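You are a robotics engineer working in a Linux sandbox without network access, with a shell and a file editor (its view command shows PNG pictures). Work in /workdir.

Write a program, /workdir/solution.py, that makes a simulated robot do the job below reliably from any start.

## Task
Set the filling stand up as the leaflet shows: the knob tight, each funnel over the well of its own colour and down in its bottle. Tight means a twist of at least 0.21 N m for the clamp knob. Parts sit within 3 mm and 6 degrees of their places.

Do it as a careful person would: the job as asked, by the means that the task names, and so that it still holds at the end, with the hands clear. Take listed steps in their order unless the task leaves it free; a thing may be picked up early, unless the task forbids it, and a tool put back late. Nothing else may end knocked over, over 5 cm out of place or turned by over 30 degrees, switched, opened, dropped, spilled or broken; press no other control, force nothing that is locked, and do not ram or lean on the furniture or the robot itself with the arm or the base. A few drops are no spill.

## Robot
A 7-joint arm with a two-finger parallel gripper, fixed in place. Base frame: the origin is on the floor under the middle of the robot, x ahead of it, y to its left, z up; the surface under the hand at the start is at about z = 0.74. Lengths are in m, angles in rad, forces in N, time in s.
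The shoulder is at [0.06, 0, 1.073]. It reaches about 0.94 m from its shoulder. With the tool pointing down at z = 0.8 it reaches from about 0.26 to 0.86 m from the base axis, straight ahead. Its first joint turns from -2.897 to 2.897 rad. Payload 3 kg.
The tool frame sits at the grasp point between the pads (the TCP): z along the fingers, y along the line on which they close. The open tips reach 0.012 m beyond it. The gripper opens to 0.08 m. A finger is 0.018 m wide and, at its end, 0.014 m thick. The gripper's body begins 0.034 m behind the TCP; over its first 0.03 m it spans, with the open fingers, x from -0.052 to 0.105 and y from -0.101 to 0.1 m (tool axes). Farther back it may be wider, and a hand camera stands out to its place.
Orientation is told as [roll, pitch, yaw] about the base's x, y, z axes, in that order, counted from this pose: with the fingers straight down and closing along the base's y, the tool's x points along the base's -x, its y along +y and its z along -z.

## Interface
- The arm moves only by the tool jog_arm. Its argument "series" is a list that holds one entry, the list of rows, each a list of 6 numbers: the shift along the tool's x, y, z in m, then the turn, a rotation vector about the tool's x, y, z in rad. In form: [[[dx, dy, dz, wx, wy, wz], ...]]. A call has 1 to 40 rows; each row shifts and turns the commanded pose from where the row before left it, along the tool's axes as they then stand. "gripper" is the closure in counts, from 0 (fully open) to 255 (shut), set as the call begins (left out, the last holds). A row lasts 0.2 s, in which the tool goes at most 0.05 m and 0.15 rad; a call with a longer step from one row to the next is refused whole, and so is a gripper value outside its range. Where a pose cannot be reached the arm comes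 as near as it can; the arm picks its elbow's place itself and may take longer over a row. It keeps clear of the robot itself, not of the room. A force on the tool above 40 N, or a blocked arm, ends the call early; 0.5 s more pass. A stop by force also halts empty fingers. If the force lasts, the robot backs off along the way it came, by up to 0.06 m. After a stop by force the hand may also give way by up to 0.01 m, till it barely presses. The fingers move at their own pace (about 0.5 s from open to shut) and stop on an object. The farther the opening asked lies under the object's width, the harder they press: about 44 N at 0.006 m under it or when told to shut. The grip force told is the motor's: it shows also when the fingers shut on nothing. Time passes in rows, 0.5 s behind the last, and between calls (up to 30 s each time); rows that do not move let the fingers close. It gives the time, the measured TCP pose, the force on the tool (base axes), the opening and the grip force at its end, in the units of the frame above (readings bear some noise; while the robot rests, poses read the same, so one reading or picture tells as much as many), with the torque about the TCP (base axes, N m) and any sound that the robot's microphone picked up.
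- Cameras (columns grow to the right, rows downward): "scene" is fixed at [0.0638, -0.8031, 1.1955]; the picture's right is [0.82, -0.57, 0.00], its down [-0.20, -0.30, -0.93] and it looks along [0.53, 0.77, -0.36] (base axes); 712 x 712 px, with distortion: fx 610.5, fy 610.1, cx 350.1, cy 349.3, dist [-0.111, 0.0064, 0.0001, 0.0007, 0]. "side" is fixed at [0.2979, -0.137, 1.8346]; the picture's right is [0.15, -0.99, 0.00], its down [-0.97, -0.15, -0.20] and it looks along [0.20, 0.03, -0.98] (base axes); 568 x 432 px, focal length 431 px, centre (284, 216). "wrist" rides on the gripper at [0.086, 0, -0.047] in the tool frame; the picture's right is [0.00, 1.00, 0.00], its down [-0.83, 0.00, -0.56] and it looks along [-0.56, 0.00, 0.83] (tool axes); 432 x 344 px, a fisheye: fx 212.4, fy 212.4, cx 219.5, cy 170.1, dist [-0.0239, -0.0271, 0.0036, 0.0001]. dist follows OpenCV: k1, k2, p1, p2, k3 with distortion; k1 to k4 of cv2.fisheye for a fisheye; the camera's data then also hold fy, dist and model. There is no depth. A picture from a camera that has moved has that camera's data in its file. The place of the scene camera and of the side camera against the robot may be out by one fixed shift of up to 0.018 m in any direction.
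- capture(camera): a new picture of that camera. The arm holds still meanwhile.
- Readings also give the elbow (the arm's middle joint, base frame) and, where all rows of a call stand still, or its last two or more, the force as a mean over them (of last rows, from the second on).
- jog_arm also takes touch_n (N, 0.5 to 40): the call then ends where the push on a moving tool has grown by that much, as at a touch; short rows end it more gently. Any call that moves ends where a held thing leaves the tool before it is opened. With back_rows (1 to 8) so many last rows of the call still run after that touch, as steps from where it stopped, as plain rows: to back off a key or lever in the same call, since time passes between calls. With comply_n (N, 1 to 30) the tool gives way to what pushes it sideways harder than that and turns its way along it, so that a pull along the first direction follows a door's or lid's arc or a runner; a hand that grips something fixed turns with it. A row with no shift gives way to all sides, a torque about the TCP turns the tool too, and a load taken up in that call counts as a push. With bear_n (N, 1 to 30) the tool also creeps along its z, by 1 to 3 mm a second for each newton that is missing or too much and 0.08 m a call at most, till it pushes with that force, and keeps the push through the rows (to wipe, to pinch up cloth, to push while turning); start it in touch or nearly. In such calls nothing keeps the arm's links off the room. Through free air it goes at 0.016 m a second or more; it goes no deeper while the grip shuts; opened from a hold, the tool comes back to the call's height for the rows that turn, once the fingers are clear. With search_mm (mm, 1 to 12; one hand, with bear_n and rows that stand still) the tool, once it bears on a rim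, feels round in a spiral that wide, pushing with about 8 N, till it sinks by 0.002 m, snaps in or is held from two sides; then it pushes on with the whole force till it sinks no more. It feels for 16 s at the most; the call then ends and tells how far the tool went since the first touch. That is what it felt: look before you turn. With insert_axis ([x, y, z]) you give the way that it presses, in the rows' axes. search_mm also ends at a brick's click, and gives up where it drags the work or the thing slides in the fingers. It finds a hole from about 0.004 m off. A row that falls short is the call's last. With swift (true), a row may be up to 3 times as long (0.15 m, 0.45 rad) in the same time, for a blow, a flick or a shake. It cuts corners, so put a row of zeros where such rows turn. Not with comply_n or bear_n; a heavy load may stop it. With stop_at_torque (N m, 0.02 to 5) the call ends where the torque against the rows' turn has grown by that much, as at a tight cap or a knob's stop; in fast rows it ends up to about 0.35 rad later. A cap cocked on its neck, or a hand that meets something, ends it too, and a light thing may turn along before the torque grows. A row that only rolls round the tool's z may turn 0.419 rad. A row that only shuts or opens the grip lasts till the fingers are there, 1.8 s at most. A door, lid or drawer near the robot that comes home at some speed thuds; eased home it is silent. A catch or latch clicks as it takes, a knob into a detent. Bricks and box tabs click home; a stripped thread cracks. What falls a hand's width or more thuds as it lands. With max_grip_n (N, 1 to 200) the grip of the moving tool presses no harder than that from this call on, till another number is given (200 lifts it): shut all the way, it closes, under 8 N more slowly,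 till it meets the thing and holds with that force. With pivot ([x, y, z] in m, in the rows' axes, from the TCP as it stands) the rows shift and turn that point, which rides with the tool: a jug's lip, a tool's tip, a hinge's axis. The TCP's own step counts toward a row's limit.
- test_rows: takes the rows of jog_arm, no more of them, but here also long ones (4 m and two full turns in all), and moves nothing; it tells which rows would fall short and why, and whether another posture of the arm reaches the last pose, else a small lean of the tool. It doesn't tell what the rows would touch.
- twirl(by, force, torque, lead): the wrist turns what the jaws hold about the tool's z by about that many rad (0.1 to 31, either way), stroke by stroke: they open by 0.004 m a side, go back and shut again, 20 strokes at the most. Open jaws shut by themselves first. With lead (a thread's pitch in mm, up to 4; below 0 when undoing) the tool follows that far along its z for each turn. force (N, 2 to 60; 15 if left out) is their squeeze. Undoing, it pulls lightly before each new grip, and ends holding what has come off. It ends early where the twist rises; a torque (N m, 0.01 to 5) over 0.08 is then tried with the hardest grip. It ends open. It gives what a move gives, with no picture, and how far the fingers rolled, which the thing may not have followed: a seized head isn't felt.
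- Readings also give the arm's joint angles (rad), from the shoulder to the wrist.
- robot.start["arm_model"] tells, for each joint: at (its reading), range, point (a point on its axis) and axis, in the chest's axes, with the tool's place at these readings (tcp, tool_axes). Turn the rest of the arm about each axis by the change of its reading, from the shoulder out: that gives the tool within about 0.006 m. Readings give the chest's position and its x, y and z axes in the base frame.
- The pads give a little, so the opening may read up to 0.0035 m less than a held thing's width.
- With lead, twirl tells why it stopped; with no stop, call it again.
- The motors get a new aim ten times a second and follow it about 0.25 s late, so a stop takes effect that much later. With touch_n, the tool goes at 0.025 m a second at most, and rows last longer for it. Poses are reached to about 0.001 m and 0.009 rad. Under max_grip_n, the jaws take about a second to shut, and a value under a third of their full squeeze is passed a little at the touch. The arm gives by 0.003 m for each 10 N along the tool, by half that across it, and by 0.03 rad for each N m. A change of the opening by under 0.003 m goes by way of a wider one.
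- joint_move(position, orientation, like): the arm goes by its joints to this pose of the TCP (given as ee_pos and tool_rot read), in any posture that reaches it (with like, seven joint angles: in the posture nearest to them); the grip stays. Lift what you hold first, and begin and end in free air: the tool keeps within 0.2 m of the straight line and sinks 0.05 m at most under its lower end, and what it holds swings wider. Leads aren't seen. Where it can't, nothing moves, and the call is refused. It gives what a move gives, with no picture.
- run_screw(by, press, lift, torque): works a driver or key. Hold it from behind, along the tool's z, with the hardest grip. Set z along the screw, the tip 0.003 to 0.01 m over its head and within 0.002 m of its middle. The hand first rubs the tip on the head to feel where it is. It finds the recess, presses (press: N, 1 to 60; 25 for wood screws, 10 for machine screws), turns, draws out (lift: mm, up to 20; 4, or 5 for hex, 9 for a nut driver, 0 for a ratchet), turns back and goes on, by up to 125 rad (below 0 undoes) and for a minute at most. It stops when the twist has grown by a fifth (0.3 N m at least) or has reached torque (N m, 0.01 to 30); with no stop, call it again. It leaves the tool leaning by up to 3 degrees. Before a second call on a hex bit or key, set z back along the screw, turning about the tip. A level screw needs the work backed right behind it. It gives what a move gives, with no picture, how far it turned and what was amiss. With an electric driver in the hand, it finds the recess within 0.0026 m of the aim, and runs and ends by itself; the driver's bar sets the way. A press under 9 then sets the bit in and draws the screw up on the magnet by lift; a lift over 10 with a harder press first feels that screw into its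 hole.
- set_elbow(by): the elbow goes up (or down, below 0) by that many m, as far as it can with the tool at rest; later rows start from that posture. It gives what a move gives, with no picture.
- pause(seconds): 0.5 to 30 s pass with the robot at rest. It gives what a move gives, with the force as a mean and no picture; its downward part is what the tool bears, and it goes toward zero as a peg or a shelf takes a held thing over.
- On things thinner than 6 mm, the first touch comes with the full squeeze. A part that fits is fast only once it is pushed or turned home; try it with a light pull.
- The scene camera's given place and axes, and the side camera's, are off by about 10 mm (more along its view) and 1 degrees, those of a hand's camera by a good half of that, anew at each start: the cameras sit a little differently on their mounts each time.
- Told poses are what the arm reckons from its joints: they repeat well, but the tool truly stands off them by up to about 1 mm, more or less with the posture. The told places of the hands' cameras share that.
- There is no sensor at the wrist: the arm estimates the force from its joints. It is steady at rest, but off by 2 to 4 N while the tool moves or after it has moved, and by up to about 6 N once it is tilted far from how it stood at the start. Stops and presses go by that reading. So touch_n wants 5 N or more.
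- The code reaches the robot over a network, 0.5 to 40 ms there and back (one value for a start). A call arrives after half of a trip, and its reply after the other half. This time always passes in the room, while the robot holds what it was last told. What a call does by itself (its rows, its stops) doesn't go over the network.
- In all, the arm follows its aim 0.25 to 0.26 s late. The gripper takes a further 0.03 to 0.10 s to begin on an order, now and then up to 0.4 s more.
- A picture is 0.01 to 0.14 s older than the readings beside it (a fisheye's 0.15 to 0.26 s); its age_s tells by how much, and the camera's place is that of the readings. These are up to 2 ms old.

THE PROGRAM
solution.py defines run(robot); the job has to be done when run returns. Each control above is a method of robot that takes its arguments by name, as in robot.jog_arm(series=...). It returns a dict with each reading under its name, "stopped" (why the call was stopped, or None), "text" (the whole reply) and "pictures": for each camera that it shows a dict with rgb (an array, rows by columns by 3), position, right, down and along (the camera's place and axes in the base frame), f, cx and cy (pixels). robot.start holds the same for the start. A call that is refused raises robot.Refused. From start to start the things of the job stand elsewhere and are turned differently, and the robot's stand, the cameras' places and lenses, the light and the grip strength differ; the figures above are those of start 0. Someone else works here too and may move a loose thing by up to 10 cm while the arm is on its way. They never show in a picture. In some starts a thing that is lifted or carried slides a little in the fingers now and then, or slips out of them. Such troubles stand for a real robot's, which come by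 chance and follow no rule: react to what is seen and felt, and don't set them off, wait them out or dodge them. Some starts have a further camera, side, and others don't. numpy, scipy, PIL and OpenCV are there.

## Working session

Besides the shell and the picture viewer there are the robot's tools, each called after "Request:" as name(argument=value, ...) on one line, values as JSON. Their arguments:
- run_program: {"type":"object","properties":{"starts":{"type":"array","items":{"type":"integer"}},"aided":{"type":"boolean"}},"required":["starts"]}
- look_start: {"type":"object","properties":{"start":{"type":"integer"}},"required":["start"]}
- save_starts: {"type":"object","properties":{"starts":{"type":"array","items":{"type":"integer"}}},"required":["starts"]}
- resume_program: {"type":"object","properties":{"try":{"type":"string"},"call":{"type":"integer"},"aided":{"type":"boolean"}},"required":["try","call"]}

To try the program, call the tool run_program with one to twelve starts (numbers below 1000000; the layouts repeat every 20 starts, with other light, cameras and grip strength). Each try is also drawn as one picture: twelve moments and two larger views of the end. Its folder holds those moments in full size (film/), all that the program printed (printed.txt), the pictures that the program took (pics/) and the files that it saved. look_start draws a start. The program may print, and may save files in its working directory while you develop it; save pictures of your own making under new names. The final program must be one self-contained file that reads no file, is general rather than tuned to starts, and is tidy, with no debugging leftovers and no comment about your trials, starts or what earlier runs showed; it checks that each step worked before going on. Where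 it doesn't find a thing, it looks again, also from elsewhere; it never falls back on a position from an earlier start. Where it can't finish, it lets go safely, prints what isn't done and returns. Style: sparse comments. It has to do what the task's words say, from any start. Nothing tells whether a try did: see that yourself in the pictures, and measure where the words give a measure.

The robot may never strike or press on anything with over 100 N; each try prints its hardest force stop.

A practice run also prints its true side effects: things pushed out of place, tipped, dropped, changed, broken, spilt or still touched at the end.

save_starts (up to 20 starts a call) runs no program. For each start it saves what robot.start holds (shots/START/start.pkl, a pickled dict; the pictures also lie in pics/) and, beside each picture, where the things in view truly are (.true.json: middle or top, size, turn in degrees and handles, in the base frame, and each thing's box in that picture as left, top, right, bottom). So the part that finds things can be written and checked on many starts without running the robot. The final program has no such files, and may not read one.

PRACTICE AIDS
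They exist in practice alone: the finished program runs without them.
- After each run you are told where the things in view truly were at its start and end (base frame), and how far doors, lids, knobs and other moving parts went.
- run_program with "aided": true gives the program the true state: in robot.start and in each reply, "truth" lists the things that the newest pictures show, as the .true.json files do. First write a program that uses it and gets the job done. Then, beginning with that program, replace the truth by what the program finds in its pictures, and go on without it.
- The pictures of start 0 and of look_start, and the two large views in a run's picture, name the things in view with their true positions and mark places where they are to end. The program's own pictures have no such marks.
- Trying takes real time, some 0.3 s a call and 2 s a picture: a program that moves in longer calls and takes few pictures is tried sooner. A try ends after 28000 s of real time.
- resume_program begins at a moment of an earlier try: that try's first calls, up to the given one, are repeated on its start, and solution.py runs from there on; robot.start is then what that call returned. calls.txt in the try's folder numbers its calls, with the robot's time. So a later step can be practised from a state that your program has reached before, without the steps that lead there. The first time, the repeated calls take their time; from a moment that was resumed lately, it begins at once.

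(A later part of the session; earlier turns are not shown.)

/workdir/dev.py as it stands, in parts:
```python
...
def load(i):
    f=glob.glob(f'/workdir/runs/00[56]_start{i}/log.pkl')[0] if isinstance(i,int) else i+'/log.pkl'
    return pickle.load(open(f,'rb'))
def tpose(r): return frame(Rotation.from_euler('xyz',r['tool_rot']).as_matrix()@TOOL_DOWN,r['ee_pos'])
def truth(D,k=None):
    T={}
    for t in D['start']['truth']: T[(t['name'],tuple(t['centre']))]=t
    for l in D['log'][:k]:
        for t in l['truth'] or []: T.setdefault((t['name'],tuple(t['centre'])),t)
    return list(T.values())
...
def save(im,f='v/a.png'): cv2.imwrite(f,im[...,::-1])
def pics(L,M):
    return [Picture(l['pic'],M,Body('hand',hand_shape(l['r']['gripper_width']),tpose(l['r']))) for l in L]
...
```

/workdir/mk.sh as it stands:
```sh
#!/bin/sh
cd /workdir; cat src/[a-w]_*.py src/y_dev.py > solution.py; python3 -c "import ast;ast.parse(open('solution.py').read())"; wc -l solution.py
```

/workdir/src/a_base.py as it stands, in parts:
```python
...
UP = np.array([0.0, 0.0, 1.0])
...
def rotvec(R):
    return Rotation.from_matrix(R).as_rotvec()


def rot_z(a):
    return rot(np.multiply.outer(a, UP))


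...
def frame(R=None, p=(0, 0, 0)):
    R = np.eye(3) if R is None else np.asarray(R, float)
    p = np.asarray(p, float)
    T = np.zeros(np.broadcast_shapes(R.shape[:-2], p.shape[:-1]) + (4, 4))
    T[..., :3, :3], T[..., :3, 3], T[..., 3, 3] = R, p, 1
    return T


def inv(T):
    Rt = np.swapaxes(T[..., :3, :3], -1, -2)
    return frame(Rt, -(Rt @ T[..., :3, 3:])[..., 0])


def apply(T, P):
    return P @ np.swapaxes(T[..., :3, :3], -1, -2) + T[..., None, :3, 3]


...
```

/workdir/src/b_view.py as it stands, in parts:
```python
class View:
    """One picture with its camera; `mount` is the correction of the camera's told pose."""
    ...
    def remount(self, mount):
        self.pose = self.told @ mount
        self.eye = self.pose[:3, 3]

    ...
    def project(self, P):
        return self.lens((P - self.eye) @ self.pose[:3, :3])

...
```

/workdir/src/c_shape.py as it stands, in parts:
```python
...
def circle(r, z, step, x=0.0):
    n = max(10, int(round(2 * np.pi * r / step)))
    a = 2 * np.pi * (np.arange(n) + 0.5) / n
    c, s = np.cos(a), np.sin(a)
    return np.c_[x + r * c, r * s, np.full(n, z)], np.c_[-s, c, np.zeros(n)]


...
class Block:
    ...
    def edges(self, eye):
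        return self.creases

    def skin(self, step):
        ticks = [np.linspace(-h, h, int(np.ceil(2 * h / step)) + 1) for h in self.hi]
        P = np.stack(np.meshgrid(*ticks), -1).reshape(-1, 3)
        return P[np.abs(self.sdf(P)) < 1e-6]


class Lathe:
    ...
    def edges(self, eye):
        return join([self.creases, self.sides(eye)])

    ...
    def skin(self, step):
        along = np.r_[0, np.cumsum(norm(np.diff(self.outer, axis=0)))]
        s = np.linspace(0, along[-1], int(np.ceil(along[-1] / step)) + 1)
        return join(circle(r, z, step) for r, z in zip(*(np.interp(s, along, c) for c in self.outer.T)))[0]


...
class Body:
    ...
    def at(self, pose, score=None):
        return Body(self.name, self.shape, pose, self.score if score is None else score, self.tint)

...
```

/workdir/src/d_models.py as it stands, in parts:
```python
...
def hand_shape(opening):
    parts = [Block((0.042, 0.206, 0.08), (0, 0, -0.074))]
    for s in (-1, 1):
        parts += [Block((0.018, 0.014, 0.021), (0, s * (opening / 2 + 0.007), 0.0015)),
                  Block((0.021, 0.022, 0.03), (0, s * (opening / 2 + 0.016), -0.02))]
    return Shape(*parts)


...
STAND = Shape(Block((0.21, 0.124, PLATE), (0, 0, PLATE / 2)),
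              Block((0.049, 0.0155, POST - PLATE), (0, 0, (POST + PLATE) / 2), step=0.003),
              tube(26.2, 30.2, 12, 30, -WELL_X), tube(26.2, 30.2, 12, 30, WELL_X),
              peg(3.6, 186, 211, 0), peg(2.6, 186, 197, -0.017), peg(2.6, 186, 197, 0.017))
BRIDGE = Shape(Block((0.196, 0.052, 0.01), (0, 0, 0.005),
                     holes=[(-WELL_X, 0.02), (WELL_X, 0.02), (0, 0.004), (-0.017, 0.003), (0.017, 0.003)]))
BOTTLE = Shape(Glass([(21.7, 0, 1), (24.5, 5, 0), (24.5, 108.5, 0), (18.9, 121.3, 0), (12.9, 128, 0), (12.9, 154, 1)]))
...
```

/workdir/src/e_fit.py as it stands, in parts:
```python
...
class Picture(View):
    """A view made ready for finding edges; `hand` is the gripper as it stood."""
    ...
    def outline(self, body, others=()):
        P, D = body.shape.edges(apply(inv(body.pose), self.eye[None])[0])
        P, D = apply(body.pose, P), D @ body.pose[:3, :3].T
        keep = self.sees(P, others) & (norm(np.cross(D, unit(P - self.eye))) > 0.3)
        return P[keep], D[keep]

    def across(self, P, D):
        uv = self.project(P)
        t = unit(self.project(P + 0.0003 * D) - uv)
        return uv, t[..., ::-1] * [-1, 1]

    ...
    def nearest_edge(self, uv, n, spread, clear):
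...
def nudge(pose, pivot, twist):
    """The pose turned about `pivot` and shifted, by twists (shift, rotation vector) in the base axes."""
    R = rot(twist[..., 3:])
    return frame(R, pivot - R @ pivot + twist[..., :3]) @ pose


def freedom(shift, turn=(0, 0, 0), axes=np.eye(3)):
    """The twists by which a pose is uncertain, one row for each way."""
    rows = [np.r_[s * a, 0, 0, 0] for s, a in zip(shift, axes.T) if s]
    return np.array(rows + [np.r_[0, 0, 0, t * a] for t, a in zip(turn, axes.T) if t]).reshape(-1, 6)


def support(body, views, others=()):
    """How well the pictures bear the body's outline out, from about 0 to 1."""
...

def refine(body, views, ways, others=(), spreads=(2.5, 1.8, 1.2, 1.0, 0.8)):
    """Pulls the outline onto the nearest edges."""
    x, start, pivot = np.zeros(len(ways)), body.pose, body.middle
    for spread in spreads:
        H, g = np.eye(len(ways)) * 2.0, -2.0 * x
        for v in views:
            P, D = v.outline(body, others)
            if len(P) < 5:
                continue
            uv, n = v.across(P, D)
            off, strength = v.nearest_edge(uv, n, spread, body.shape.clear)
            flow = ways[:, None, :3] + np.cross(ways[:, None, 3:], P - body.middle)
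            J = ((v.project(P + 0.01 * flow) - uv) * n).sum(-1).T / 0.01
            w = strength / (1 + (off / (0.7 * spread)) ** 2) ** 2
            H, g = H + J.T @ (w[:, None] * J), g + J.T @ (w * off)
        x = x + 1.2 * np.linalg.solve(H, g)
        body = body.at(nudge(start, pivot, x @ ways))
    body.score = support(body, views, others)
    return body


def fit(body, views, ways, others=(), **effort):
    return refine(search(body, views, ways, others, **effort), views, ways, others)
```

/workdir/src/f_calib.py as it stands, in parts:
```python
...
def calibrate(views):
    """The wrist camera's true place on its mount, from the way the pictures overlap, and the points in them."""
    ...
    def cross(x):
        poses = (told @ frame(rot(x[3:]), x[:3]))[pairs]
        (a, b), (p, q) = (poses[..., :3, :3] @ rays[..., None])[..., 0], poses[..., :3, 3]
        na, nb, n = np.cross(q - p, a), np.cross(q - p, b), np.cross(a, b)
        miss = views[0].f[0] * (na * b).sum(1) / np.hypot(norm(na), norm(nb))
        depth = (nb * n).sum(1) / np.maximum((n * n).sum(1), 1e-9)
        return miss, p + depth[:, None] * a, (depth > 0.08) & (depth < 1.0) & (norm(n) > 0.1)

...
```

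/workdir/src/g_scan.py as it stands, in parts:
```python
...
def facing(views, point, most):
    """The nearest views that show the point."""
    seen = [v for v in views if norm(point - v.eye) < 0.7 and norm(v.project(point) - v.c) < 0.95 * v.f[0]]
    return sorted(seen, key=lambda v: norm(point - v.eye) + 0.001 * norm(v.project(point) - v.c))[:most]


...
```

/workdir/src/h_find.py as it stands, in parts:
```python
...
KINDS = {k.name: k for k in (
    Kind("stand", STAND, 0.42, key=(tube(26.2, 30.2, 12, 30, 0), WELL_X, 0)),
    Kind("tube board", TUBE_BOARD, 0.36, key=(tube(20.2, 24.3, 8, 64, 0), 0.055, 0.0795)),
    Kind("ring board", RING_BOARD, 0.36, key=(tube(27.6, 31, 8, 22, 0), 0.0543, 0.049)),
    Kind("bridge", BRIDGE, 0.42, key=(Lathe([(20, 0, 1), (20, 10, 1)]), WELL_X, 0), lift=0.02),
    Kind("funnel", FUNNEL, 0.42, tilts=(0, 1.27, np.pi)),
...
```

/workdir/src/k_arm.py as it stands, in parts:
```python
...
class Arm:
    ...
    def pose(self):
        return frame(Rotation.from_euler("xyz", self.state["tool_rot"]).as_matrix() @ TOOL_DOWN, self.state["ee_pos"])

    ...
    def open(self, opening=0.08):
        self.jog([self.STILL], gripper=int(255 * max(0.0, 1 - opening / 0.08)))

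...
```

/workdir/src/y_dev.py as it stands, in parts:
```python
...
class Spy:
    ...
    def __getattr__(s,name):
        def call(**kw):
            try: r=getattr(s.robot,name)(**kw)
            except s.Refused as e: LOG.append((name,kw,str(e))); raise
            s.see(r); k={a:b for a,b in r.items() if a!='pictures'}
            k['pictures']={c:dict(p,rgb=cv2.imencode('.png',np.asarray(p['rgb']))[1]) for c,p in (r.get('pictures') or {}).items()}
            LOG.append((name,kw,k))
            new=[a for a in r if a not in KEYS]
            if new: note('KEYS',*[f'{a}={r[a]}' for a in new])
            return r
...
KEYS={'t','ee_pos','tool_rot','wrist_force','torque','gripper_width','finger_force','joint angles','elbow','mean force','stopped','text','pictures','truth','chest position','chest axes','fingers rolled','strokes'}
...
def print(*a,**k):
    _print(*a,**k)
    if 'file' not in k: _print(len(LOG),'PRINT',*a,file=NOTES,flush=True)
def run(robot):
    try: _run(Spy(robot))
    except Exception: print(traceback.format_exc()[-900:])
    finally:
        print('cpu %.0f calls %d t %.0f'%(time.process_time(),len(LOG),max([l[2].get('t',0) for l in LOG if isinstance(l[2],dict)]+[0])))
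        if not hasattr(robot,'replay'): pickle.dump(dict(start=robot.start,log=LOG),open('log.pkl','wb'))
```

View /workdir/runs/013_start5/film.png

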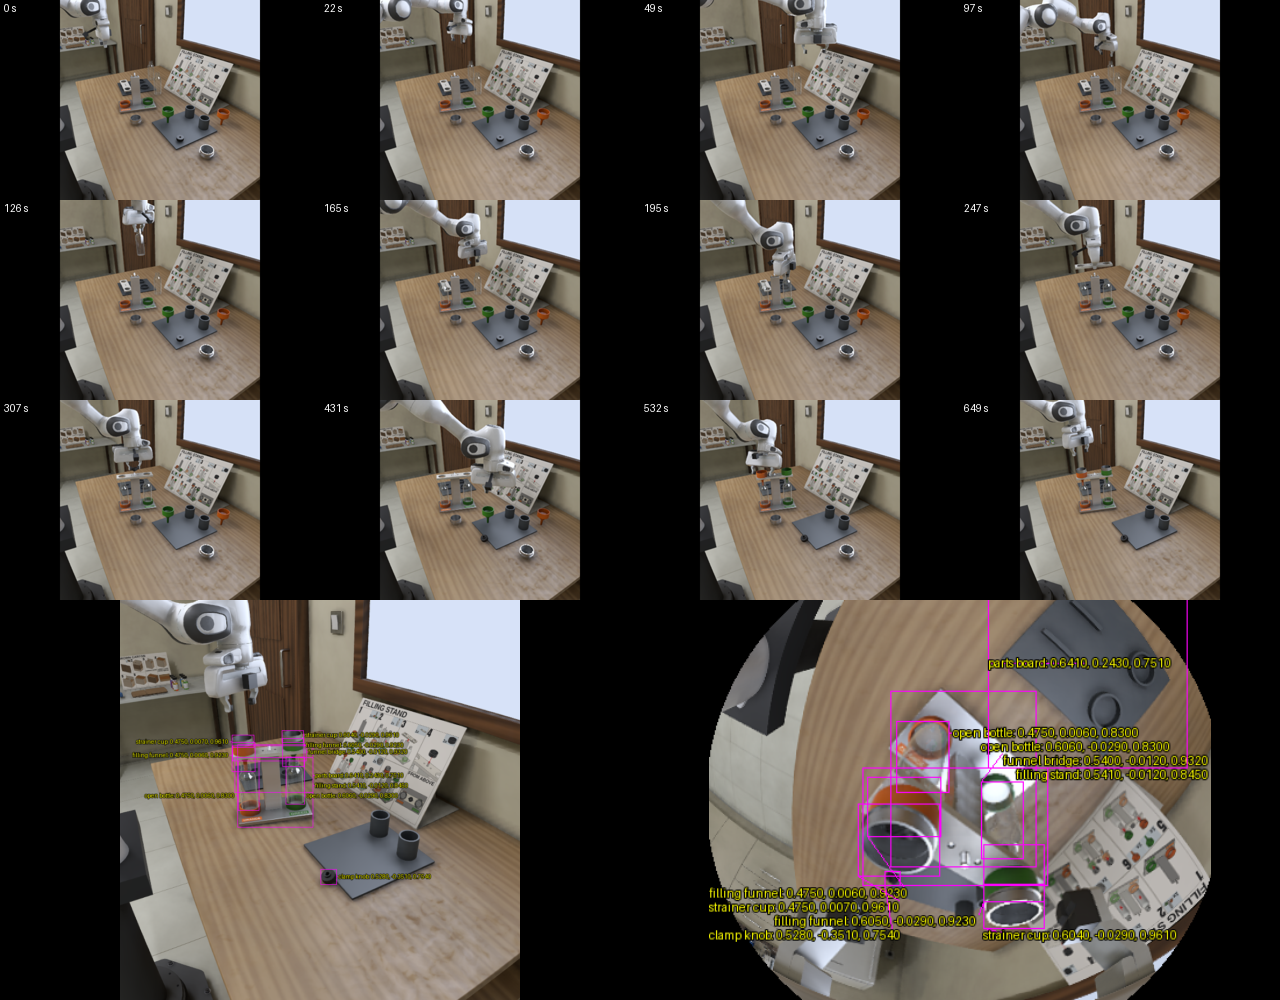

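```bash
cd /workdir; export OMP_NUM_THREADS=1 OPENBLAS_NUM_THREADS=1
python3 - <<'E'
s=open('src/y_dev.py').read()
s=s.replace("new=[a for a in r if a not in KEYS]","new=[a for a in r if a not in KEYS and not a.startswith(('joints allow','stopped in','taken'))]")
open('src/y_dev.py','w').write(s)
E
ls runs/013_start5/pics | head -5; ls runs/013_start5/pics | wc -l; cat runs/013_start5/pics/$(ls runs/013_start5/pics | grep json | sed -n 20p) | head -c 900; cat sheet.py
cat >> dev.py <<'E'
def runlog(d):
    D=pickle.load(open(glob.glob('/workdir/runs/%s/log.pkl'%d)[0],'rb')); V={}; st=D['start']
    for i,(name,kw,r) in enumerate(D['log']):
        if not isinstance(r,dict): continue
        if 'ee_pos' in r: st=r
        for c,p in r['pictures'].items():
            V[i+1]=dict(pic=dict(p,rgb=cv2.imdecode(p['rgb'],1)),r=st,truth=r.get('truth'),cam=c)
    D['V']=V; return D
def grid(ims,cols,f='v/a.png'):
    h=max(i.shape[0] for i in ims); w=max(i.shape[1] for i in ims); rows=-(-len(ims)//cols)
    out=np.zeros((rows*h,cols*w,3),np.uint8)
    for k,i in enumerate(ims): out[k//cols*h:k//cols*h+i.shape[0],k%cols*w:k%cols*w+i.shape[1]]=i
    save(out,f)
E
python3 - <<'E'
from dev import *
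D=runlog('013_start6')
grid([D['V'][k]['pic']['rgb'] for k in (96,100,103,107,110,115,122,160,164)],3)
E
```

```text
000_scene.json
000_scene.png
000_side.json
000_side.png
000_wrist.json
178
{"position": [0.6794, -0.0953, 1.0871], "right": [-0.5208, -0.8537, 0.0028], "down": [-0.7031, 0.4308, 0.5658], "along": [-0.4841, 0.2927, -0.8245], "f": 212.4, "cx": 219.5, "cy": 170.1, "fy": 212.4, "dist": [-0.0239, -0.0271, 0.0036, 0.0001], "model": "fisheye", "age_s": 0.21}import sys,glob
from PIL import Image
def sheet(ims,cols,out,scale=1):
    ims=[Image.open(i) if isinstance(i,str) else Image.fromarray(i) for i in ims]
    w,h=ims[0].size; w=int(w*scale);h=int(h*scale)
    M=Image.new('RGB',(w*cols,h*((len(ims)+cols-1)//cols)))
    for j,i in enumerate(ims): M.paste(i.resize((w,h),Image.BICUBIC),((j%cols)*w,(j//cols)*h))
    M.save(out)
if __name__=='__main__':
    fs=sorted(glob.glob(sys.argv[1]+'/pics/*wrist.png'))
    a,b=int(sys.argv[2]),int(sys.argv[3])
    print(len(fs),[f[-13:-10] for f in fs[a:b]])
    sheet(fs[a:b],int(sys.argv[4]) if len(sys.argv)>4 else 4,'v/a.png',float(sys.argv[5]) if len(sys.argv)>5 else 1)Traceback (most recent call last):
  File "<stdin>", line 2, in <module>
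  File "/workdir/dev.py", line 109, in runlog
    D=pickle.load(open(glob.glob('/workdir/runs/%s/log.pkl'%d)[0],'rb')); V={}; st=D['start']
                       ~~~~~~~~~~~~~~~~~~~~~~~~~~~~~~~~~~~~~~~^^^
IndexError: list index out of range
```

View /workdir/v/a.png

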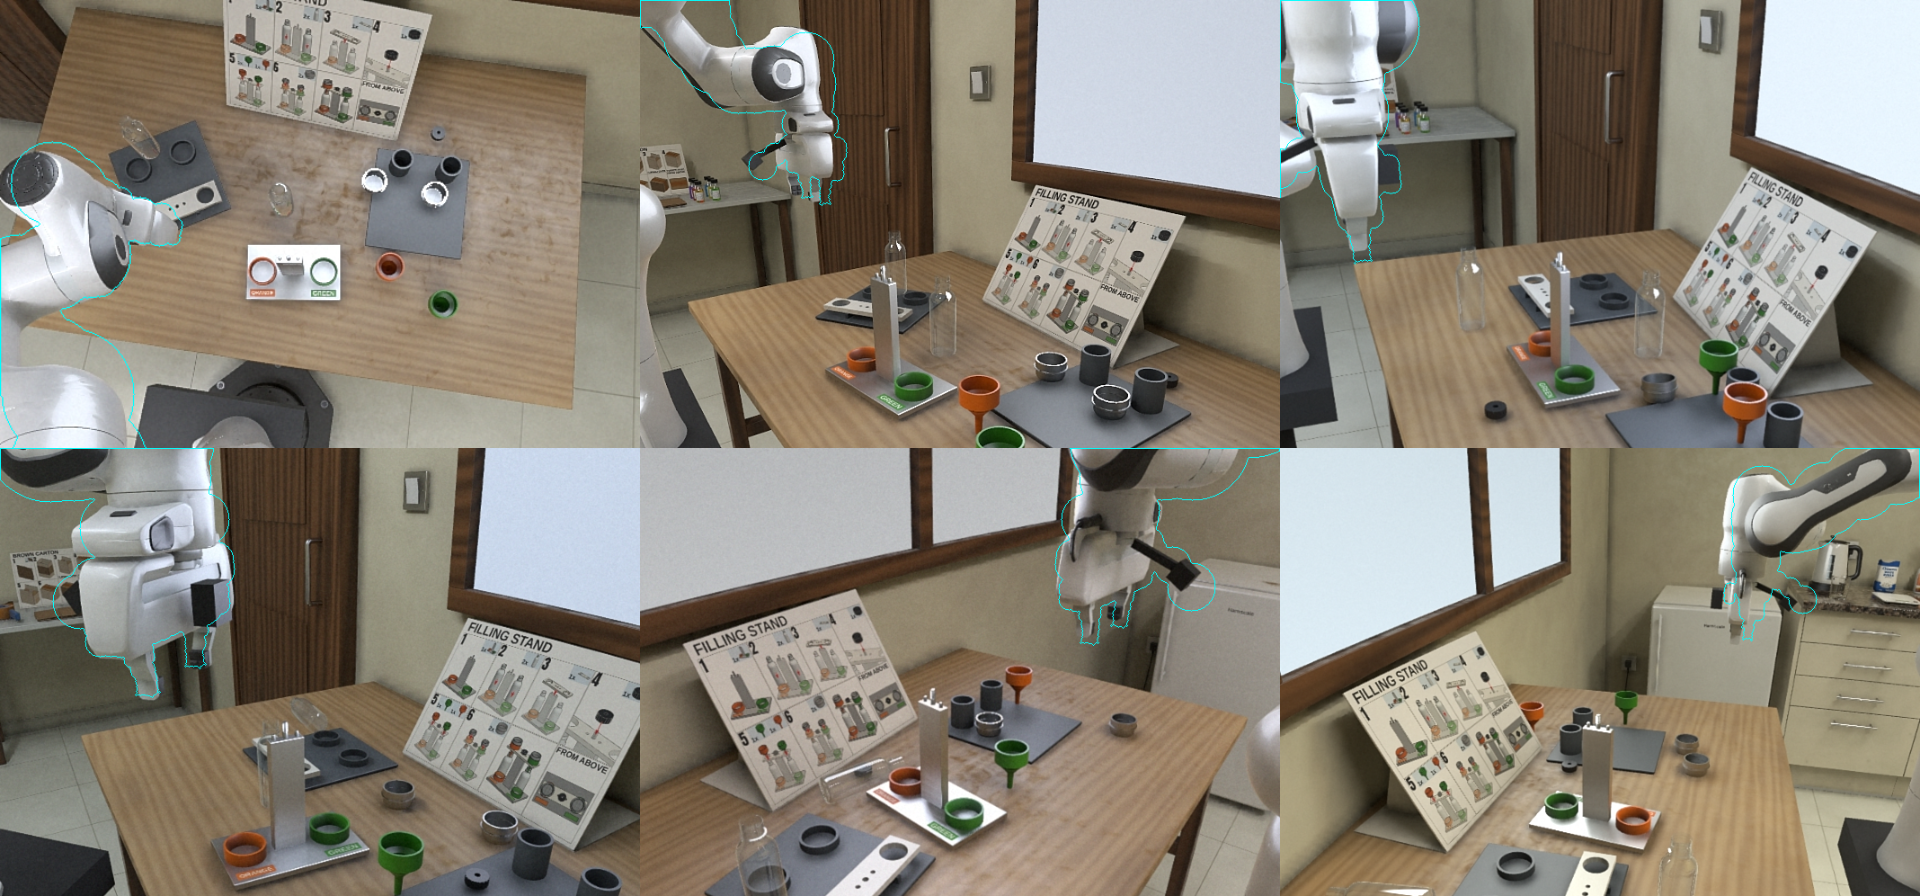

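```bash
cd /workdir; ls -la runs/013_start6 runs/008_start6 | head -40; tail -3 runs/013_start6/printed.txt; head -20 runs/013_start6/calls.txt; du -sh runs; df -h . | tail -1
```

```text
runs/008_start6:
total 12168
drwxr-xr-x  4 agent agent     4096 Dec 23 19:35 .
drwxr-xr-x 33 agent agent     4096 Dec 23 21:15 ..
-rw-r--r--  1 agent agent     2208 Jan  1  1970 calls.txt
drwxr-xr-x  2 agent agent     4096 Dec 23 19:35 film
-rw-r--r--  1 agent agent  1169534 Jan  1  1970 film.png
-rw-r--r--  1 agent agent 11237561 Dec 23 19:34 log.pkl
drwxr-xr-x  2 agent agent     4096 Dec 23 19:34 pics
-rw-r--r--  1 agent agent    14023 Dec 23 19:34 printed.txt
-rw-r--r--  1 agent agent     9209 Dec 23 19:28 solution.py

runs/013_start6:
total 1280
drwxr-xr-x  4 agent agent    4096 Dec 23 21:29 .
drwxr-xr-x 33 agent agent    4096 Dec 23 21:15 ..
-rw-r--r--  1 agent agent    5695 Jan  1  1970 calls.txt
drwxr-xr-x  2 agent agent    4096 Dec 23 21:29 film
-rw-r--r--  1 agent agent 1171464 Jan  1  1970 film.png
-rw-r--r--  1 agent agent   12579 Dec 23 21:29 notes.txt
drwxr-xr-x  2 agent agent    4096 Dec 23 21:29 pics
-rw-r--r--  1 agent agent     372 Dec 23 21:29 printed.txt
-rw-r--r--  1 agent agent   88346 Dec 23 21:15 solution.py
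the hand met something on its way to the bottle
Not done: the bottle isn't in place
cpu 47 calls 287 t 559
1 0.8 s jog_arm
2 3.2 s joint_move
3 4.2 s pause
4 4.2 s capture
5 5.8 s joint_move
6 6.8 s pause
7 6.8 s capture
8 8.9 s joint_move
9 9.9 s pause
10 9.9 s capture
11 11.6 s joint_move
12 12.6 s pause
13 12.6 s capture
14 13.9 s joint_move
15 14.9 s pause
16 14.9 s capture
17 17.2 s joint_move
18 18.6 s joint_move
19 19.6 s pause
20 19.6 s capture
557M	runs
/dev/vda        252G  2.1G   80G   3% /
```

```bash
cd /workdir; export OMP_NUM_THREADS=1 OPENBLAS_NUM_THREADS=1
sed -i "s/if not hasattr(robot,'replay'):/if type(robot).__name__!='R':/" src/y_dev.py; ls runs/013_start6/pics | grep png | tr '\n' ' ' | cut -c1-900
python3 - <<'E'
from dev import *
rd=lambda d,k:cv2.imread(f'runs/{d}/pics/{k:03d}_wrist.png')[...,::-1]
fs=sorted(glob.glob('runs/013_start6/pics/*wrist.png')); print(len(fs))
ims=[cv2.imread(f)[...,::-1] for f in fs]
grid([ims[k] for k in (26,27,28,29,30,31,33,37,38)],3)
E
```

```text
000_scene.png 000_side.png 000_wrist.png 004_wrist.png 008_wrist.png 011_wrist.png 015_wrist.png 018_wrist.png 023_wrist.png 026_wrist.png 030_wrist.png 033_wrist.png 037_wrist.png 041_wrist.png 044_wrist.png 049_wrist.png 053_wrist.png 058_wrist.png 063_wrist.png 068_wrist.png 073_wrist.png 078_wrist.png 081_wrist.png 089_wrist.png 093_wrist.png 099_wrist.png 102_wrist.png 106_wrist.png 116_wrist.png 120_wrist.png 124_wrist.png 128_wrist.png 132_wrist.png 138_wrist.png 142_wrist.png 146_wrist.png 155_wrist.png 164_wrist.png 173_wrist.png 193_wrist.png 197_wrist.png 200_wrist.png 205_wrist.png 209_wrist.png 214_wrist.png 218_wrist.png 222_wrist.png 229_wrist.png 232_wrist.png 237_wrist.png 241_wrist.png 246_wrist.png 252_wrist.png 255_wrist.png 261_wrist.png 265_wrist.png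 269_wrist.png 275_wrist.png 279_wrist.png 284_wrist.png 288_wrist.png 292_wrist.png 299_wrist.png 302_wrist.png 307_w
67
```

View /workdir/v/a.png

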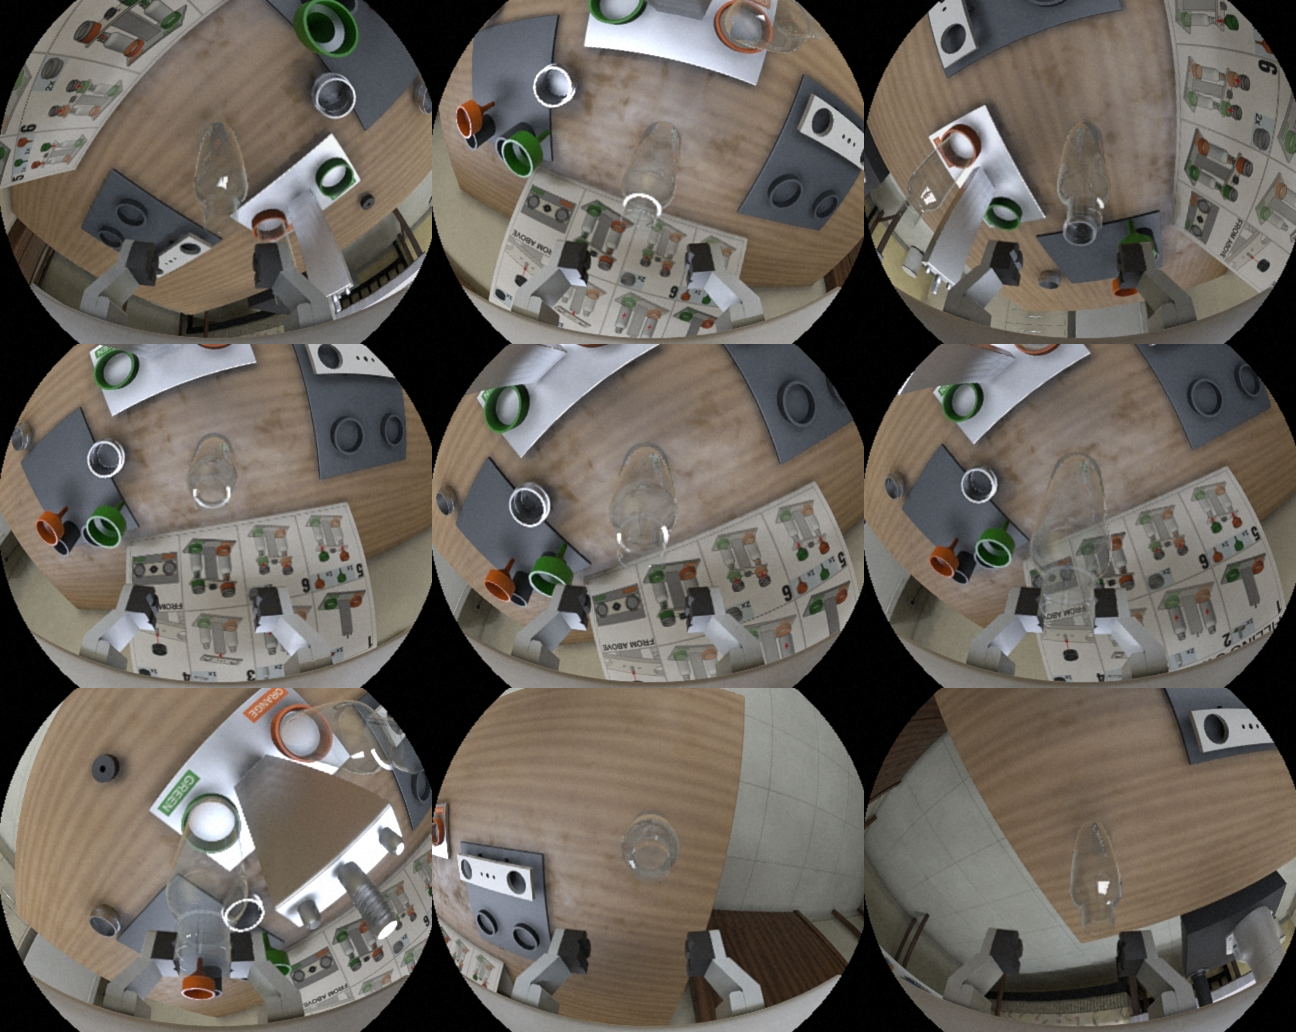

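```bash
cd /workdir; export OMP_NUM_THREADS=1 OPENBLAS_NUM_THREADS=1; cat t9.py | head -50; cat > t20.py <<'E'
from dev import *
import sys
for i in range(int(sys.argv[1]),20,2):
    D=load(i); L=[l for l in D['log'] if l['cam']=='wrist']
    V=pics(L[:14],None)
    M,cloud,sp=calibrate(V)
    z=cloud[:,2]; k=np.abs(z-0.74)<0.015
    h=np.histogram(z[k],np.arange(0.725,0.7551,0.002))[0]
    for v in V: v.remount(M)
    T=truth(D); cases=[]
    for t in T:
        if 'stand' in t['name']: b=Body('stand',STAND,frame(rot_z(np.radians(t['yaw'])),np.array(t['centre'])-0.1055*UP))
        elif 'bridge' in t['name']: b=Body('bridge',BRIDGE,frame(rot_z(np.radians(t['yaw'])),np.array(t['centre'])-0.005*UP))
        else: continue
        b2=refine(b,facing(V,b.middle,6),freedom((0.003,0.003,0.004),(0,0,0.02)),(),(3,2.5,2,1.5,1,1,0.8,0.8))
        cases.append((b2.pose[:3,3]-b.pose[:3,3])*1000)
    print(i,len(L),(M[:3,3]*1000).round(1),'n',k.sum(),'of',len(z),'med %.1f'%(np.median(z[k])*1000-740),h,np.round(cases,1).tolist())
E
(python3 t20.py 0 > v/o0 & python3 t20.py 1 > v/o1; wait); cat v/o0 v/o1
```

```text
from t8 import *
for i in map(int,sys.argv[1:]):
    T,V,cs=survey(i)
    K,tb=known(i); K=[b for b in K if b.name!='knob']
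    F=Finder(V,0.74,K); cs=spread_over(tb,0.094,0.1); out=[]; t=time.time()
    for name,n in (('knob',1),('bottle',2)):
        f=F.find(name,cs,n); rest=[b.score for b in F.pool if all(norm(b.middle-x.middle)>0.05 for x in f)]
        out.append(' | '.join(report(b,T) for b in f)+(' MISSING' if len(f)<n else '')+' (%.2f)'%max(rest+[0]))
    print(i,'%.0fs'%(time.time()-t),'; '.join(out),flush=True)
0 13 [ -5.3  -3.7 -13.9] n 386 of 4054 med 9.5 [  2   0   3   0   3  13  21  30  45  28  19  23  32  62 105] [[1.5, 0.3, 1.7], [1.3, 0.6, 1.8]]
2 13 [0.9 7.5 3.5] n 901 of 3516 med 2.3 [  2   5   5   5  14  25  50 181 242 105  52  26  41  58  90] [[-0.4, -0.4, 2.8], [0.3, -1.2, 2.2]]
4 13 [-1.6 -0.2  5.6] n 710 of 3796 med 2.2 [  5   6   6  13  13  29  70 124 135  83  59  28  34  47  58] [[0.6, -0.1, 3.3], [0.1, 0.7, 3.0]]
6 13 [ 7.6 -0.9  0.7] n 499 of 3713 med 9.8 [  2   1   2   4  10  15  43  59  26  19  31  29  36 117 105] [[-0.3, -0.1, 0.3], [-0.6, -0.0, -0.1]]
8 13 [-1.4  3.   1.4] n 643 of 4360 med 1.9 [  1   4   2   7  17  24  80 129  82  30  17  38  47  71  94] [[1.2, 0.3, 1.2], [0.8, 0.2, 0.7]]
10 13 [5.  1.  0.7] n 419 of 3617 med 9.0 [ 4  3  4  8 13  9 23 38 33 19 21 34 38 88 84] [[1.1, -0.5, 0.8], [0.9, 0.1, 0.1]]
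12 13 [  6.3   2.4 -17.1] n 442 of 3372 med 4.1 [ 0  5  3  8 12 18 26 46 61 67 37 34 29 39 57] [[0.8, -0.0, 3.7], [0.6, -0.6, 3.4]]
14 13 [2.  4.2 5.5] n 357 of 2725 med 11.2 [  3   2   4   6   4   5  12  15  18  16  18  26  42 108  78] [[0.4, -0.1, -0.0], [-0.1, -0.0, 0.1]]
16 13 [ 3.1 -4.8 -4.3] n 806 of 3578 med 1.9 [  5   9  11  21  27  40  78 143 134  80  56  42  35  53  72] [[0.2, 0.3, 2.3], [-0.2, 0.8, 2.7]]
18 13 [-0.   1.8  4.9] n 352 of 4593 med 8.3 [ 1  0  4  7  5 10 21 30 26 27 22 38 31 64 66] [[1.1, -0.1, 1.1], [0.6, 0.4, 1.0]]
1 13 [-3.2 -5.6 -5.1] n 441 of 4414 med 8.0 [  2   0   0   5   3   6  19  60  57  34  23  24  38  54 116] [[-1.2, 0.2, 2.1], [-1.1, -0.2, 1.9]]
3 13 [-3.7  0.8 -6.1] n 730 of 3277 med 1.8 [  2   5  11   5  29  29  71 135 178  81  47  37  28  29  43] [[0.6, 0.3, 3.2], [0.0, -0.7, 3.2], [0.6, 0.5, 2.7]]
5 13 [ 1.9 -0.9  9.4] n 299 of 4211 med 8.1 [ 0  1  0  1  3  5 16 23 41 31 19 18 22 42 77] [[-0.3, 0.7, 3.3], [-0.3, 0.1, 2.7]]
7 13 [ 4.2 -2.6 -5.2] n 227 of 3153 med 9.5 [ 0  2  3  1  7  6 19 15 17 13 11 11 26 55 41] [[1.2, -1.0, 0.7], [2.0, -1.0, -0.3], [1.2, -0.6, 1.1]]
9 13 [  4.7   3.  -18.8] n 677 of 3747 med 3.6 [ 1  7 11 19 28 43 80 82 54 40 48 53 56 95 60] [[0.2, -0.1, 0.6], [1.0, 0.0, -0.3]]
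11 13 [ 0.5  5.6 -0.2] n 354 of 4123 med 8.4 [ 1  0  1  5  6  4 21 32 33 32 23 23 31 53 89] [[-0.2, -0.1, 1.9], [-0.6, -0.6, 1.8]]
13 13 [ 8.6 -4.5 -6. ] n 543 of 4936 med 6.0 [ 4  3  3  6 17 17 51 67 45 37 40 49 58 87 59] [[0.2, -0.6, -0.0], [0.7, -0.9, -0.4]]
15 13 [  3.8   0.6 -13.7] n 332 of 4083 med 11.9 [  0   1   1   1   3   6   6  23  17  11  21  24  30  64 124] [[0.5, 1.8, 1.2], [0.6, 1.8, 0.5]]
17 13 [  4.2  -1.2 -19.7] n 353 of 4124 med 10.4 [ 2  2  2  1  4  7 25 45 25 10 15 18 30 79 88] [[-0.1, -0.4, 1.0], [-0.1, -0.5, 0.1]]
19 13 [ 5.  -1.4  3.3] n 489 of 3531 med 3.3 [ 3  3  3  3 12 26 28 63 92 70 49 28 26 31 52] [[0.3, -0.1, 3.9], [0.1, 0.5, 4.1]]
```

```bash
cd /workdir; export OMP_NUM_THREADS=1 OPENBLAS_NUM_THREADS=1; cat t8.py | head -60
python3 - <<'E'
s=open('src/e_fit.py').read()
a=s.index("def refine("); b=s.index("def fit(")
s=s[:a]+'''def pull(body, view, ways, others, spread):
    """Normal equations for the steps along the ways that bring the outline onto the nearest edges."""
    P, D = view.outline(body, others)
    if len(P) < 5:
        return np.zeros((len(ways), len(ways) + 1))
    uv, n = view.across(P, D)
    off, strength = view.nearest_edge(uv, n, spread, body.shape.clear)
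    flow = ways[:, None, :3] + np.cross(ways[:, None, 3:], P - body.middle)
    J = ((view.project(P + 0.01 * flow) - uv) * n).sum(-1) / 0.01
    return J * strength / (1 + (off / (0.7 * spread)) ** 2) ** 2 @ np.c_[J.T, off]


def refine(body, views, ways, others=(), spreads=(2.5, 1.8, 1.2, 1.0, 0.8)):
    x, start, pivot = np.zeros(len(ways)), body.pose, body.middle
    for spread in spreads:
        N = 2 * np.c_[np.eye(len(ways)), -x] + sum(pull(body, v, ways, others, spread) for v in views)
        x = x + 1.2 * np.linalg.solve(N[:, :-1], N[:, -1])
        body = body.at(nudge(start, pivot, x @ ways))
    body.score = support(body, views, others)
    return body


'''+s[b:]
open('src/e_fit.py','w').write(s)
s=open('src/f_calib.py').read()
s+='''

def trim(mount, bodies, views):
    """Trims the mount, and the places of things whose heights are known, till all the views agree."""
    slip, sway = freedom((0.003, 0.003, 0), (0, 0, 0.02)), ((0.002,) * 3, (0.003,) * 3)
    for spread in (3, 2.5, 2, 1.5, 1.2, 1, 1, 0.8):
        N = np.eye(6 + 3 * len(bodies), 7 + 3 * len(bodies))
        for i, body in enumerate(bodies):
            k = np.r_[:6, 6 + 3 * i:9 + 3 * i]
            for v in facing(views, body.middle, 10):
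                own = freedom(*sway, v.pose[:3, :3])
                own[:, :3] += np.cross(own[:, 3:], body.middle - v.eye)
                N[np.ix_(k, np.r_[k, -1])] += pull(body, v, np.vstack([-own, slip]), (), spread)
        x = 1.3 * np.linalg.solve(N[:, :-1], N[:, -1])
        mount = mount @ nudge(np.eye(4), np.zeros(3), x[:6] @ freedom(*sway))
        for v in views:
            v.remount(mount)
        for body, step in zip(bodies, x[6:].reshape(-1, 3)):
            body.pose = nudge(body.pose, body.middle, step @ slip)
    return mount
'''
open('src/f_calib.py','w').write(s)
E
cat > t20.py <<'E'
from dev import *
import sys
def bodies(D):
    B={}
    for t in D['start']['truth']+truth(D):
        R=rot_z(np.radians(t['yaw'])); c=np.array(t['centre']); n=t['name'].split()[-1]
        if n=='stand': b=Body('stand',STAND,frame(R,np.r_[c[:2],0.74]))
        elif n=='bridge': b=Body('bridge',BRIDGE,frame(R,np.r_[c[:2],0.76]))
        elif n in('funnel','cup','knob') and t['tilt']<1: sh=KINDS[n].shape; b=Body(n,sh,frame(None,c-sh.middle))
        else: continue
        B[n,tuple(c.round(2))]=b
    return list(B.values())
def errs(B,V):
    out=[]
    for b in B:
        b2=refine(b,facing(V,b.middle,5),freedom((0.003,0.003,0.004),(0,0,0.02*(b.name in('stand','bridge')))),(),(3,2.5,2,1.5,1,1,0.8,0.8))
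        out.append(np.r_[(b2.pose[:3,3]-b.pose[:3,3])*1000,b2.score])
    return np.array(out)
if __name__=='__main__':
  for i in range(int(sys.argv[1]),20,2):
    if i in(3,7): continue
    D=load(i); L=[l for l in D['log'] if l['cam']=='wrist']
    V=pics(L[:14],None)
    M,cloud,sp=calibrate(V)
    for v in V: v.remount(M)
    B=bodies(D); e0=errs(B,V); t=time.time()
    M2=trim(M,[b.at(b.pose.copy()) for b in B if b.name in('stand','bridge')],V); t=time.time()-t
    e1=errs(B,V)
    f=lambda e:'mean %s sd %s sc %.3f'%(e[:,:3].mean(0).round(1),e[:,:3].std(0).round(1),e[:,3].mean())
    d=inv(M)@M2
    print(i,f(e0),'->',f(e1),(d[:3,3]*1000).round(1),(rotvec(d[:3,:3])*1000).round(1),'%.1fs'%t)
E
(python3 t20.py 0 > v/o0 & python3 t20.py 1 > v/o1; wait); cat v/o0 v/o1
```

```text
from dev import *
C=pickle.load(open('v/cal.pkl','rb'))
def centres(az):
    g=np.stack(np.meshgrid(np.arange(-0.5,1.2,0.096),np.arange(-1.2,1.2,0.096)),-1).reshape(-1,2)
    r=norm(g-[0.06,0]); a=np.abs(wrap(np.arctan2(g[:,1],g[:,0]-0.06)-az))
    return g[(r>0.3)&(r<1.0)&(a<1.05)]
def report(b,T):
    T=[t for t in T if b.name.split()[-1] in t['name'].split()[-1]]
    d=[norm(np.array(t['centre'])-b.middle) for t in T]; t=T[np.argmin(d)]
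    return '%s %.2f %s t%d/%d%s'%(b.name,b.score,((b.middle-t['centre'])*1000).round().astype(int),np.degrees(np.arccos(min(1,b.pose[2,2]))),t['tilt'],' y%.1f'%wrap(yawof(b.pose)-t['yaw'],360) if not isinstance(b.shape.parts[0],Lathe) else ' c%.2f'%b.tint if b.tint else '')
def survey(i,n=10):
    D=load(i); T=truth(D,13); L=[l for l in D['log'] if l['cam']=='wrist'][:n]; V=pics(L,C[i][0])
    st=[t for t in T if t['name']=='filling stand'][0]; cs=centres(np.arctan2(st['centre'][1],st['centre'][0]-0.06))
    return T,V,cs
def known(i):
    K,(tp,hi)=pickle.load(open(f'v/known{i}.pkl','rb'))
    return [Body(n,LEAFLET if n=='leaflet' else KINDS[n].shape,p,0.7,c) for n,p,c in K],Body('table',Shape(Block((hi[0]*2,hi[1]*2,0.04),(0,0,-0.02),step=0.1)),tp)
if __name__=='__main__':
  for i in map(int,sys.argv[1:]):
    T,V,cs=survey(i); t=time.time()
    lf=find_leaflet(C[i][1],0.74); lf=fit(lf,V,freedom((0.015,0.002,0),(0,0,0.005),lf.pose[:3,:3]))
    F=Finder(V,0.74,[lf]); tb=find_table(F.canvases,lf,0.74); cs=spread_over(tb,0.094,0.1); out=[]
    for name,n in (('stand',1),('tube board',1),('bridge',1),('ring board',1),('funnel',2),('cup',2),('knob',1)):
        f=F.find(name,cs,n); rest=[b.score for b in F.pool if all(norm(b.middle-x.middle)>0.03 for x in f)]
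        bad=[b for b in f if min(norm(np.array(t['centre'])-b.middle) for t in T)>0.007]
        out.append(' | '.join(report(b,T) if b in bad else '%s %.2f'%(name[:4],b.score) for b in f)+(' MISSING' if len(f)<n else '')+' (%.2f)'%max(rest+[0]))
    print(i,'%.0fs'%(time.time()-t),'; '.join(out),flush=True)
    pickle.dump(([(b.name,b.pose,b.tint) for b in F.known],(tb.pose,tb.shape.hi)),open(f'v/known{i}.pkl','wb'))
0 mean [ 1.1 -0.1  1.5] sd [0.4 0.4 0.5] sc 0.745 -> mean [ 0.9 -0.   0.1] sd [0.4 0.4 0.5] sc 0.744 [-0.7 -1.1  1.6] [-0.4  1.4  1. ] 1.5s
2 mean [-0.2 -0.2  1.1] sd [0.5 0.6 1.5] sc 0.748 -> mean [-0.4 -0.3  0.1] sd [0.5 0.7 0.9] sc 0.747 [-0.7 -0.9  2.1] [0.9 1.4 1.3] 1.8s
4 mean [ 0.6  0.4 -0.1] sd [0.8 0.4 2.4] sc 0.659 -> mean [-0.   0.4 -0.1] sd [0.5 0.3 2.6] sc 0.668 [-0.5 -1.1  2.3] [2.3 0.1 0.9] 1.7s
6 mean [-0.2  0.   0.2] sd [0.4 0.2 1. ] sc 0.734 -> mean [-0.3  0.   0.2] sd [0.4 0.3 1. ] sc 0.735 [-0.5 -0.5 -0.4] [-1.   1.2  0.3] 1.7s
8 mean [ 0.8  0.3 -0. ] sd [0.8 0.3 1.1] sc 0.710 -> mean [ 0.5  0.2 -0.1] sd [0.8 0.3 1.3] sc 0.711 [-0.6 -0.7  0.4] [-0.3  0.7  0.8] 2.2s
10 mean [ 0.6 -0.1  0. ] sd [0.5 0.3 1.6] sc 0.763 -> mean [ 0.5 -0.2 -0.2] sd [0.5 0.3 1.6] sc 0.764 [-0.2 -0.1  0.2] [0.7 0.2 0.7] 1.7s
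12 mean [ 0.9 -0.1  0.7] sd [0.6 0.2 2.2] sc 0.671 -> mean [ 1.1 -0.3 -0.7] sd [0.7 0.5 2.3] sc 0.689 [-1.  -1.7  3.2] [0.8 1.1 1.5] 2.0s
14 mean [ 0.6  0.  -0.8] sd [0.8 0.4 1. ] sc 0.707 -> mean [ 0.5 -0.2 -0.5] sd [0.7 0.4 1.1] sc 0.708 [-0.3  0.3 -0.3] [1.2 0.2 0.9] 1.7s
16 mean [ 0.3  0.6 -0.3] sd [0.3 0.3 2.2] sc 0.656 -> mean [ 0.2  0.3 -1.2] sd [0.6 0.4 2.4] sc 0.663 [-0.7 -0.6  1.9] [2.1 0.7 1.2] 1.8s
18 mean [1.1 0.3 0.4] sd [0.4 0.3 1.4] sc 0.714 -> mean [ 0.8  0.2 -0.4] sd [0.4 0.3 1.1] sc 0.718 [-0.6 -0.4  0.8] [0.9 1.  1.3] 2.0s
1 mean [-1.   0.1  1.6] sd [0.3 0.3 1. ] sc 0.745 -> mean [-1.1  0.2 -0. ] sd [0.3 0.3 1. ] sc 0.745 [-0.5 -1.2  1.5] [-0.9  1.3  0.5] 1.7s
5 mean [ 0.2 -0.1  1.5] sd [0.6 0.6 1.3] sc 0.702 -> mean [-0.1  0.2 -0.6] sd [0.7 0.5 1.2] sc 0.711 [-0.6 -1.7  2.3] [-0.4  1.9  0.1] 1.8s
9 mean [ 0.3 -0.1 -0.4] sd [0.4 0.3 2.2] sc 0.717 -> mean [ 0.3 -0.2 -0.4] sd [0.5 0.3 2.2] sc 0.717 [-0.7  0.2 -0.3] [0.6 1.4 1.4] 1.7s
11 mean [-0.1 -0.3  0.1] sd [0.5 0.4 1.3] sc 0.685 -> mean [-0.6 -0.2 -0.3] sd [0.4 0.5 1.6] sc 0.690 [-0.8 -0.9  1.1] [0.3 1.3 1. ] 1.7s
13 mean [ 0.4 -0.6 -0.7] sd [0.4 0.4 1.4] sc 0.716 -> mean [ 0.3 -0.4 -0.6] sd [0.5 0.4 1.4] sc 0.717 [-0.7  0.6 -0.4] [2.  2.3 0.3] 1.8s
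15 mean [1.6 1.3 0.3] sd [1.  0.8 1.5] sc 0.771 -> mean [ 0.9  1.2 -0.1] sd [0.6 0.5 0.7] sc 0.777 [-0.6 -0.7  0.6] [-0.2 -0.2  1.7] 1.7s
17 mean [-0.2 -0.4  1. ] sd [0.3 0.2 0.8] sc 0.751 -> mean [-0.4 -0.4  0.7] sd [0.2 0.2 0.9] sc 0.750 [-0.5 -0.6  0.1] [-0.5  1.1  0.6] 1.7s
19 mean [-0.1  0.2  2.5] sd [0.4 0.2 1.3] sc 0.737 -> mean [-0.2 -0.1  0.5] sd [0.4 0.2 1.1] sc 0.738 [-0.6 -1.6  3.1] [0.6 0.9 0.9] 1.7s
```

```bash
cd /workdir; export OMP_NUM_THREADS=1 OPENBLAS_NUM_THREADS=1; cat > t21.py <<'E'
from dev import *
def frompics(d):
    out=[]
    for f in sorted(glob.glob(f'runs/{d}/pics/*wrist.png')):
        p=json.load(open(f[:-3]+'json')); p['rgb']=cv2.imread(f)[...,::-1].copy(); out.append(p)
    return out
def setup(d,i,stand,bridge):
    P=frompics(d); D=load(i); cam=inv(tpose(D['start']))@View(D['start']['pictures']['wrist']).told
    V=[Picture(p,None,Body('hand',hand_shape(0.06),View(p).told@inv(cam))) for p in P]
    M,_,_=calibrate(V[1:15])
    B=[Body('stand',STAND,frame(rot_z(np.radians(stand[2])),(*stand[:2],0.74))),Body('bridge',BRIDGE,frame(rot_z(np.radians(bridge[2])),(*bridge[:2],0.76)))]
    for v in V: v.remount(M)
    M=trim(M,B,V[1:18])
    for v in V: v.remount(M)
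    print(M[:3,3]*1000)
    return V,M
if __name__=='__main__':
    V5,M5=setup('013_start5',5,(0.541,-0.012,-15),(0.567,0.254,-98))
    V6,M6=setup('013_start6',6,(0.521,-0.205,-89),(0.583,0.07,-90))
    pickle.dump((V5,V6),open('v/v56.pkl','wb'))
E
python3 t21.py; cat > t22.py <<'E'
from dev import *
V5,V6=pickle.load(open('v/v56.pkl','rb'))
bt=lambda x,y,z=0.74:Body('bottle',BOTTLE,frame(None,(x,y,z)))
C=[(bt(0.427,0.024),V6[18:23]),(bt(0.687,-0.189),V6[26:31]),(bt(0.483,0.335),V6[37:42]),(bt(0.725,0.066),V5[18:23]),(bt(0.803,0.314),V5[26:31])]
if __name__=='__main__':
  ims=[]
  for b,vs in C:
    for v in vs[:4]:
        uv=v.project(apply(b.pose,BOTTLE.skin(0.01))); c=(uv.min(0)+uv.max(0))/2; s=140; z=2.7
        A=np.array([[z,0,z*(s/2-c[0])],[0,z,z*(s/2-c[1])]]); im=cv2.warpAffine(v.rgb,A,(int(s*z),)*2,flags=cv2.INTER_CUBIC)
        im=np.clip((im.astype(float)-np.median(im,(0,1)))*2.2+128,0,255).astype(np.uint8)
        P,D=v.outline(b)
        for u in (v.project(P)@A[:,:2].T+A[:,2])[::4]: cv2.circle(im,(int(round(u[0]*4)),int(round(u[1]*4))),4,(255,0,255),-1,cv2.LINE_AA,2)
        ims.append(im)
  grid([ims[4*(k%5)+k//5] for k in range(20)],5)
E
python3 t22.py
```

```text
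[ 1.3606 -2.313  11.7421]
[ 7.0565 -1.1619  0.4022]
```

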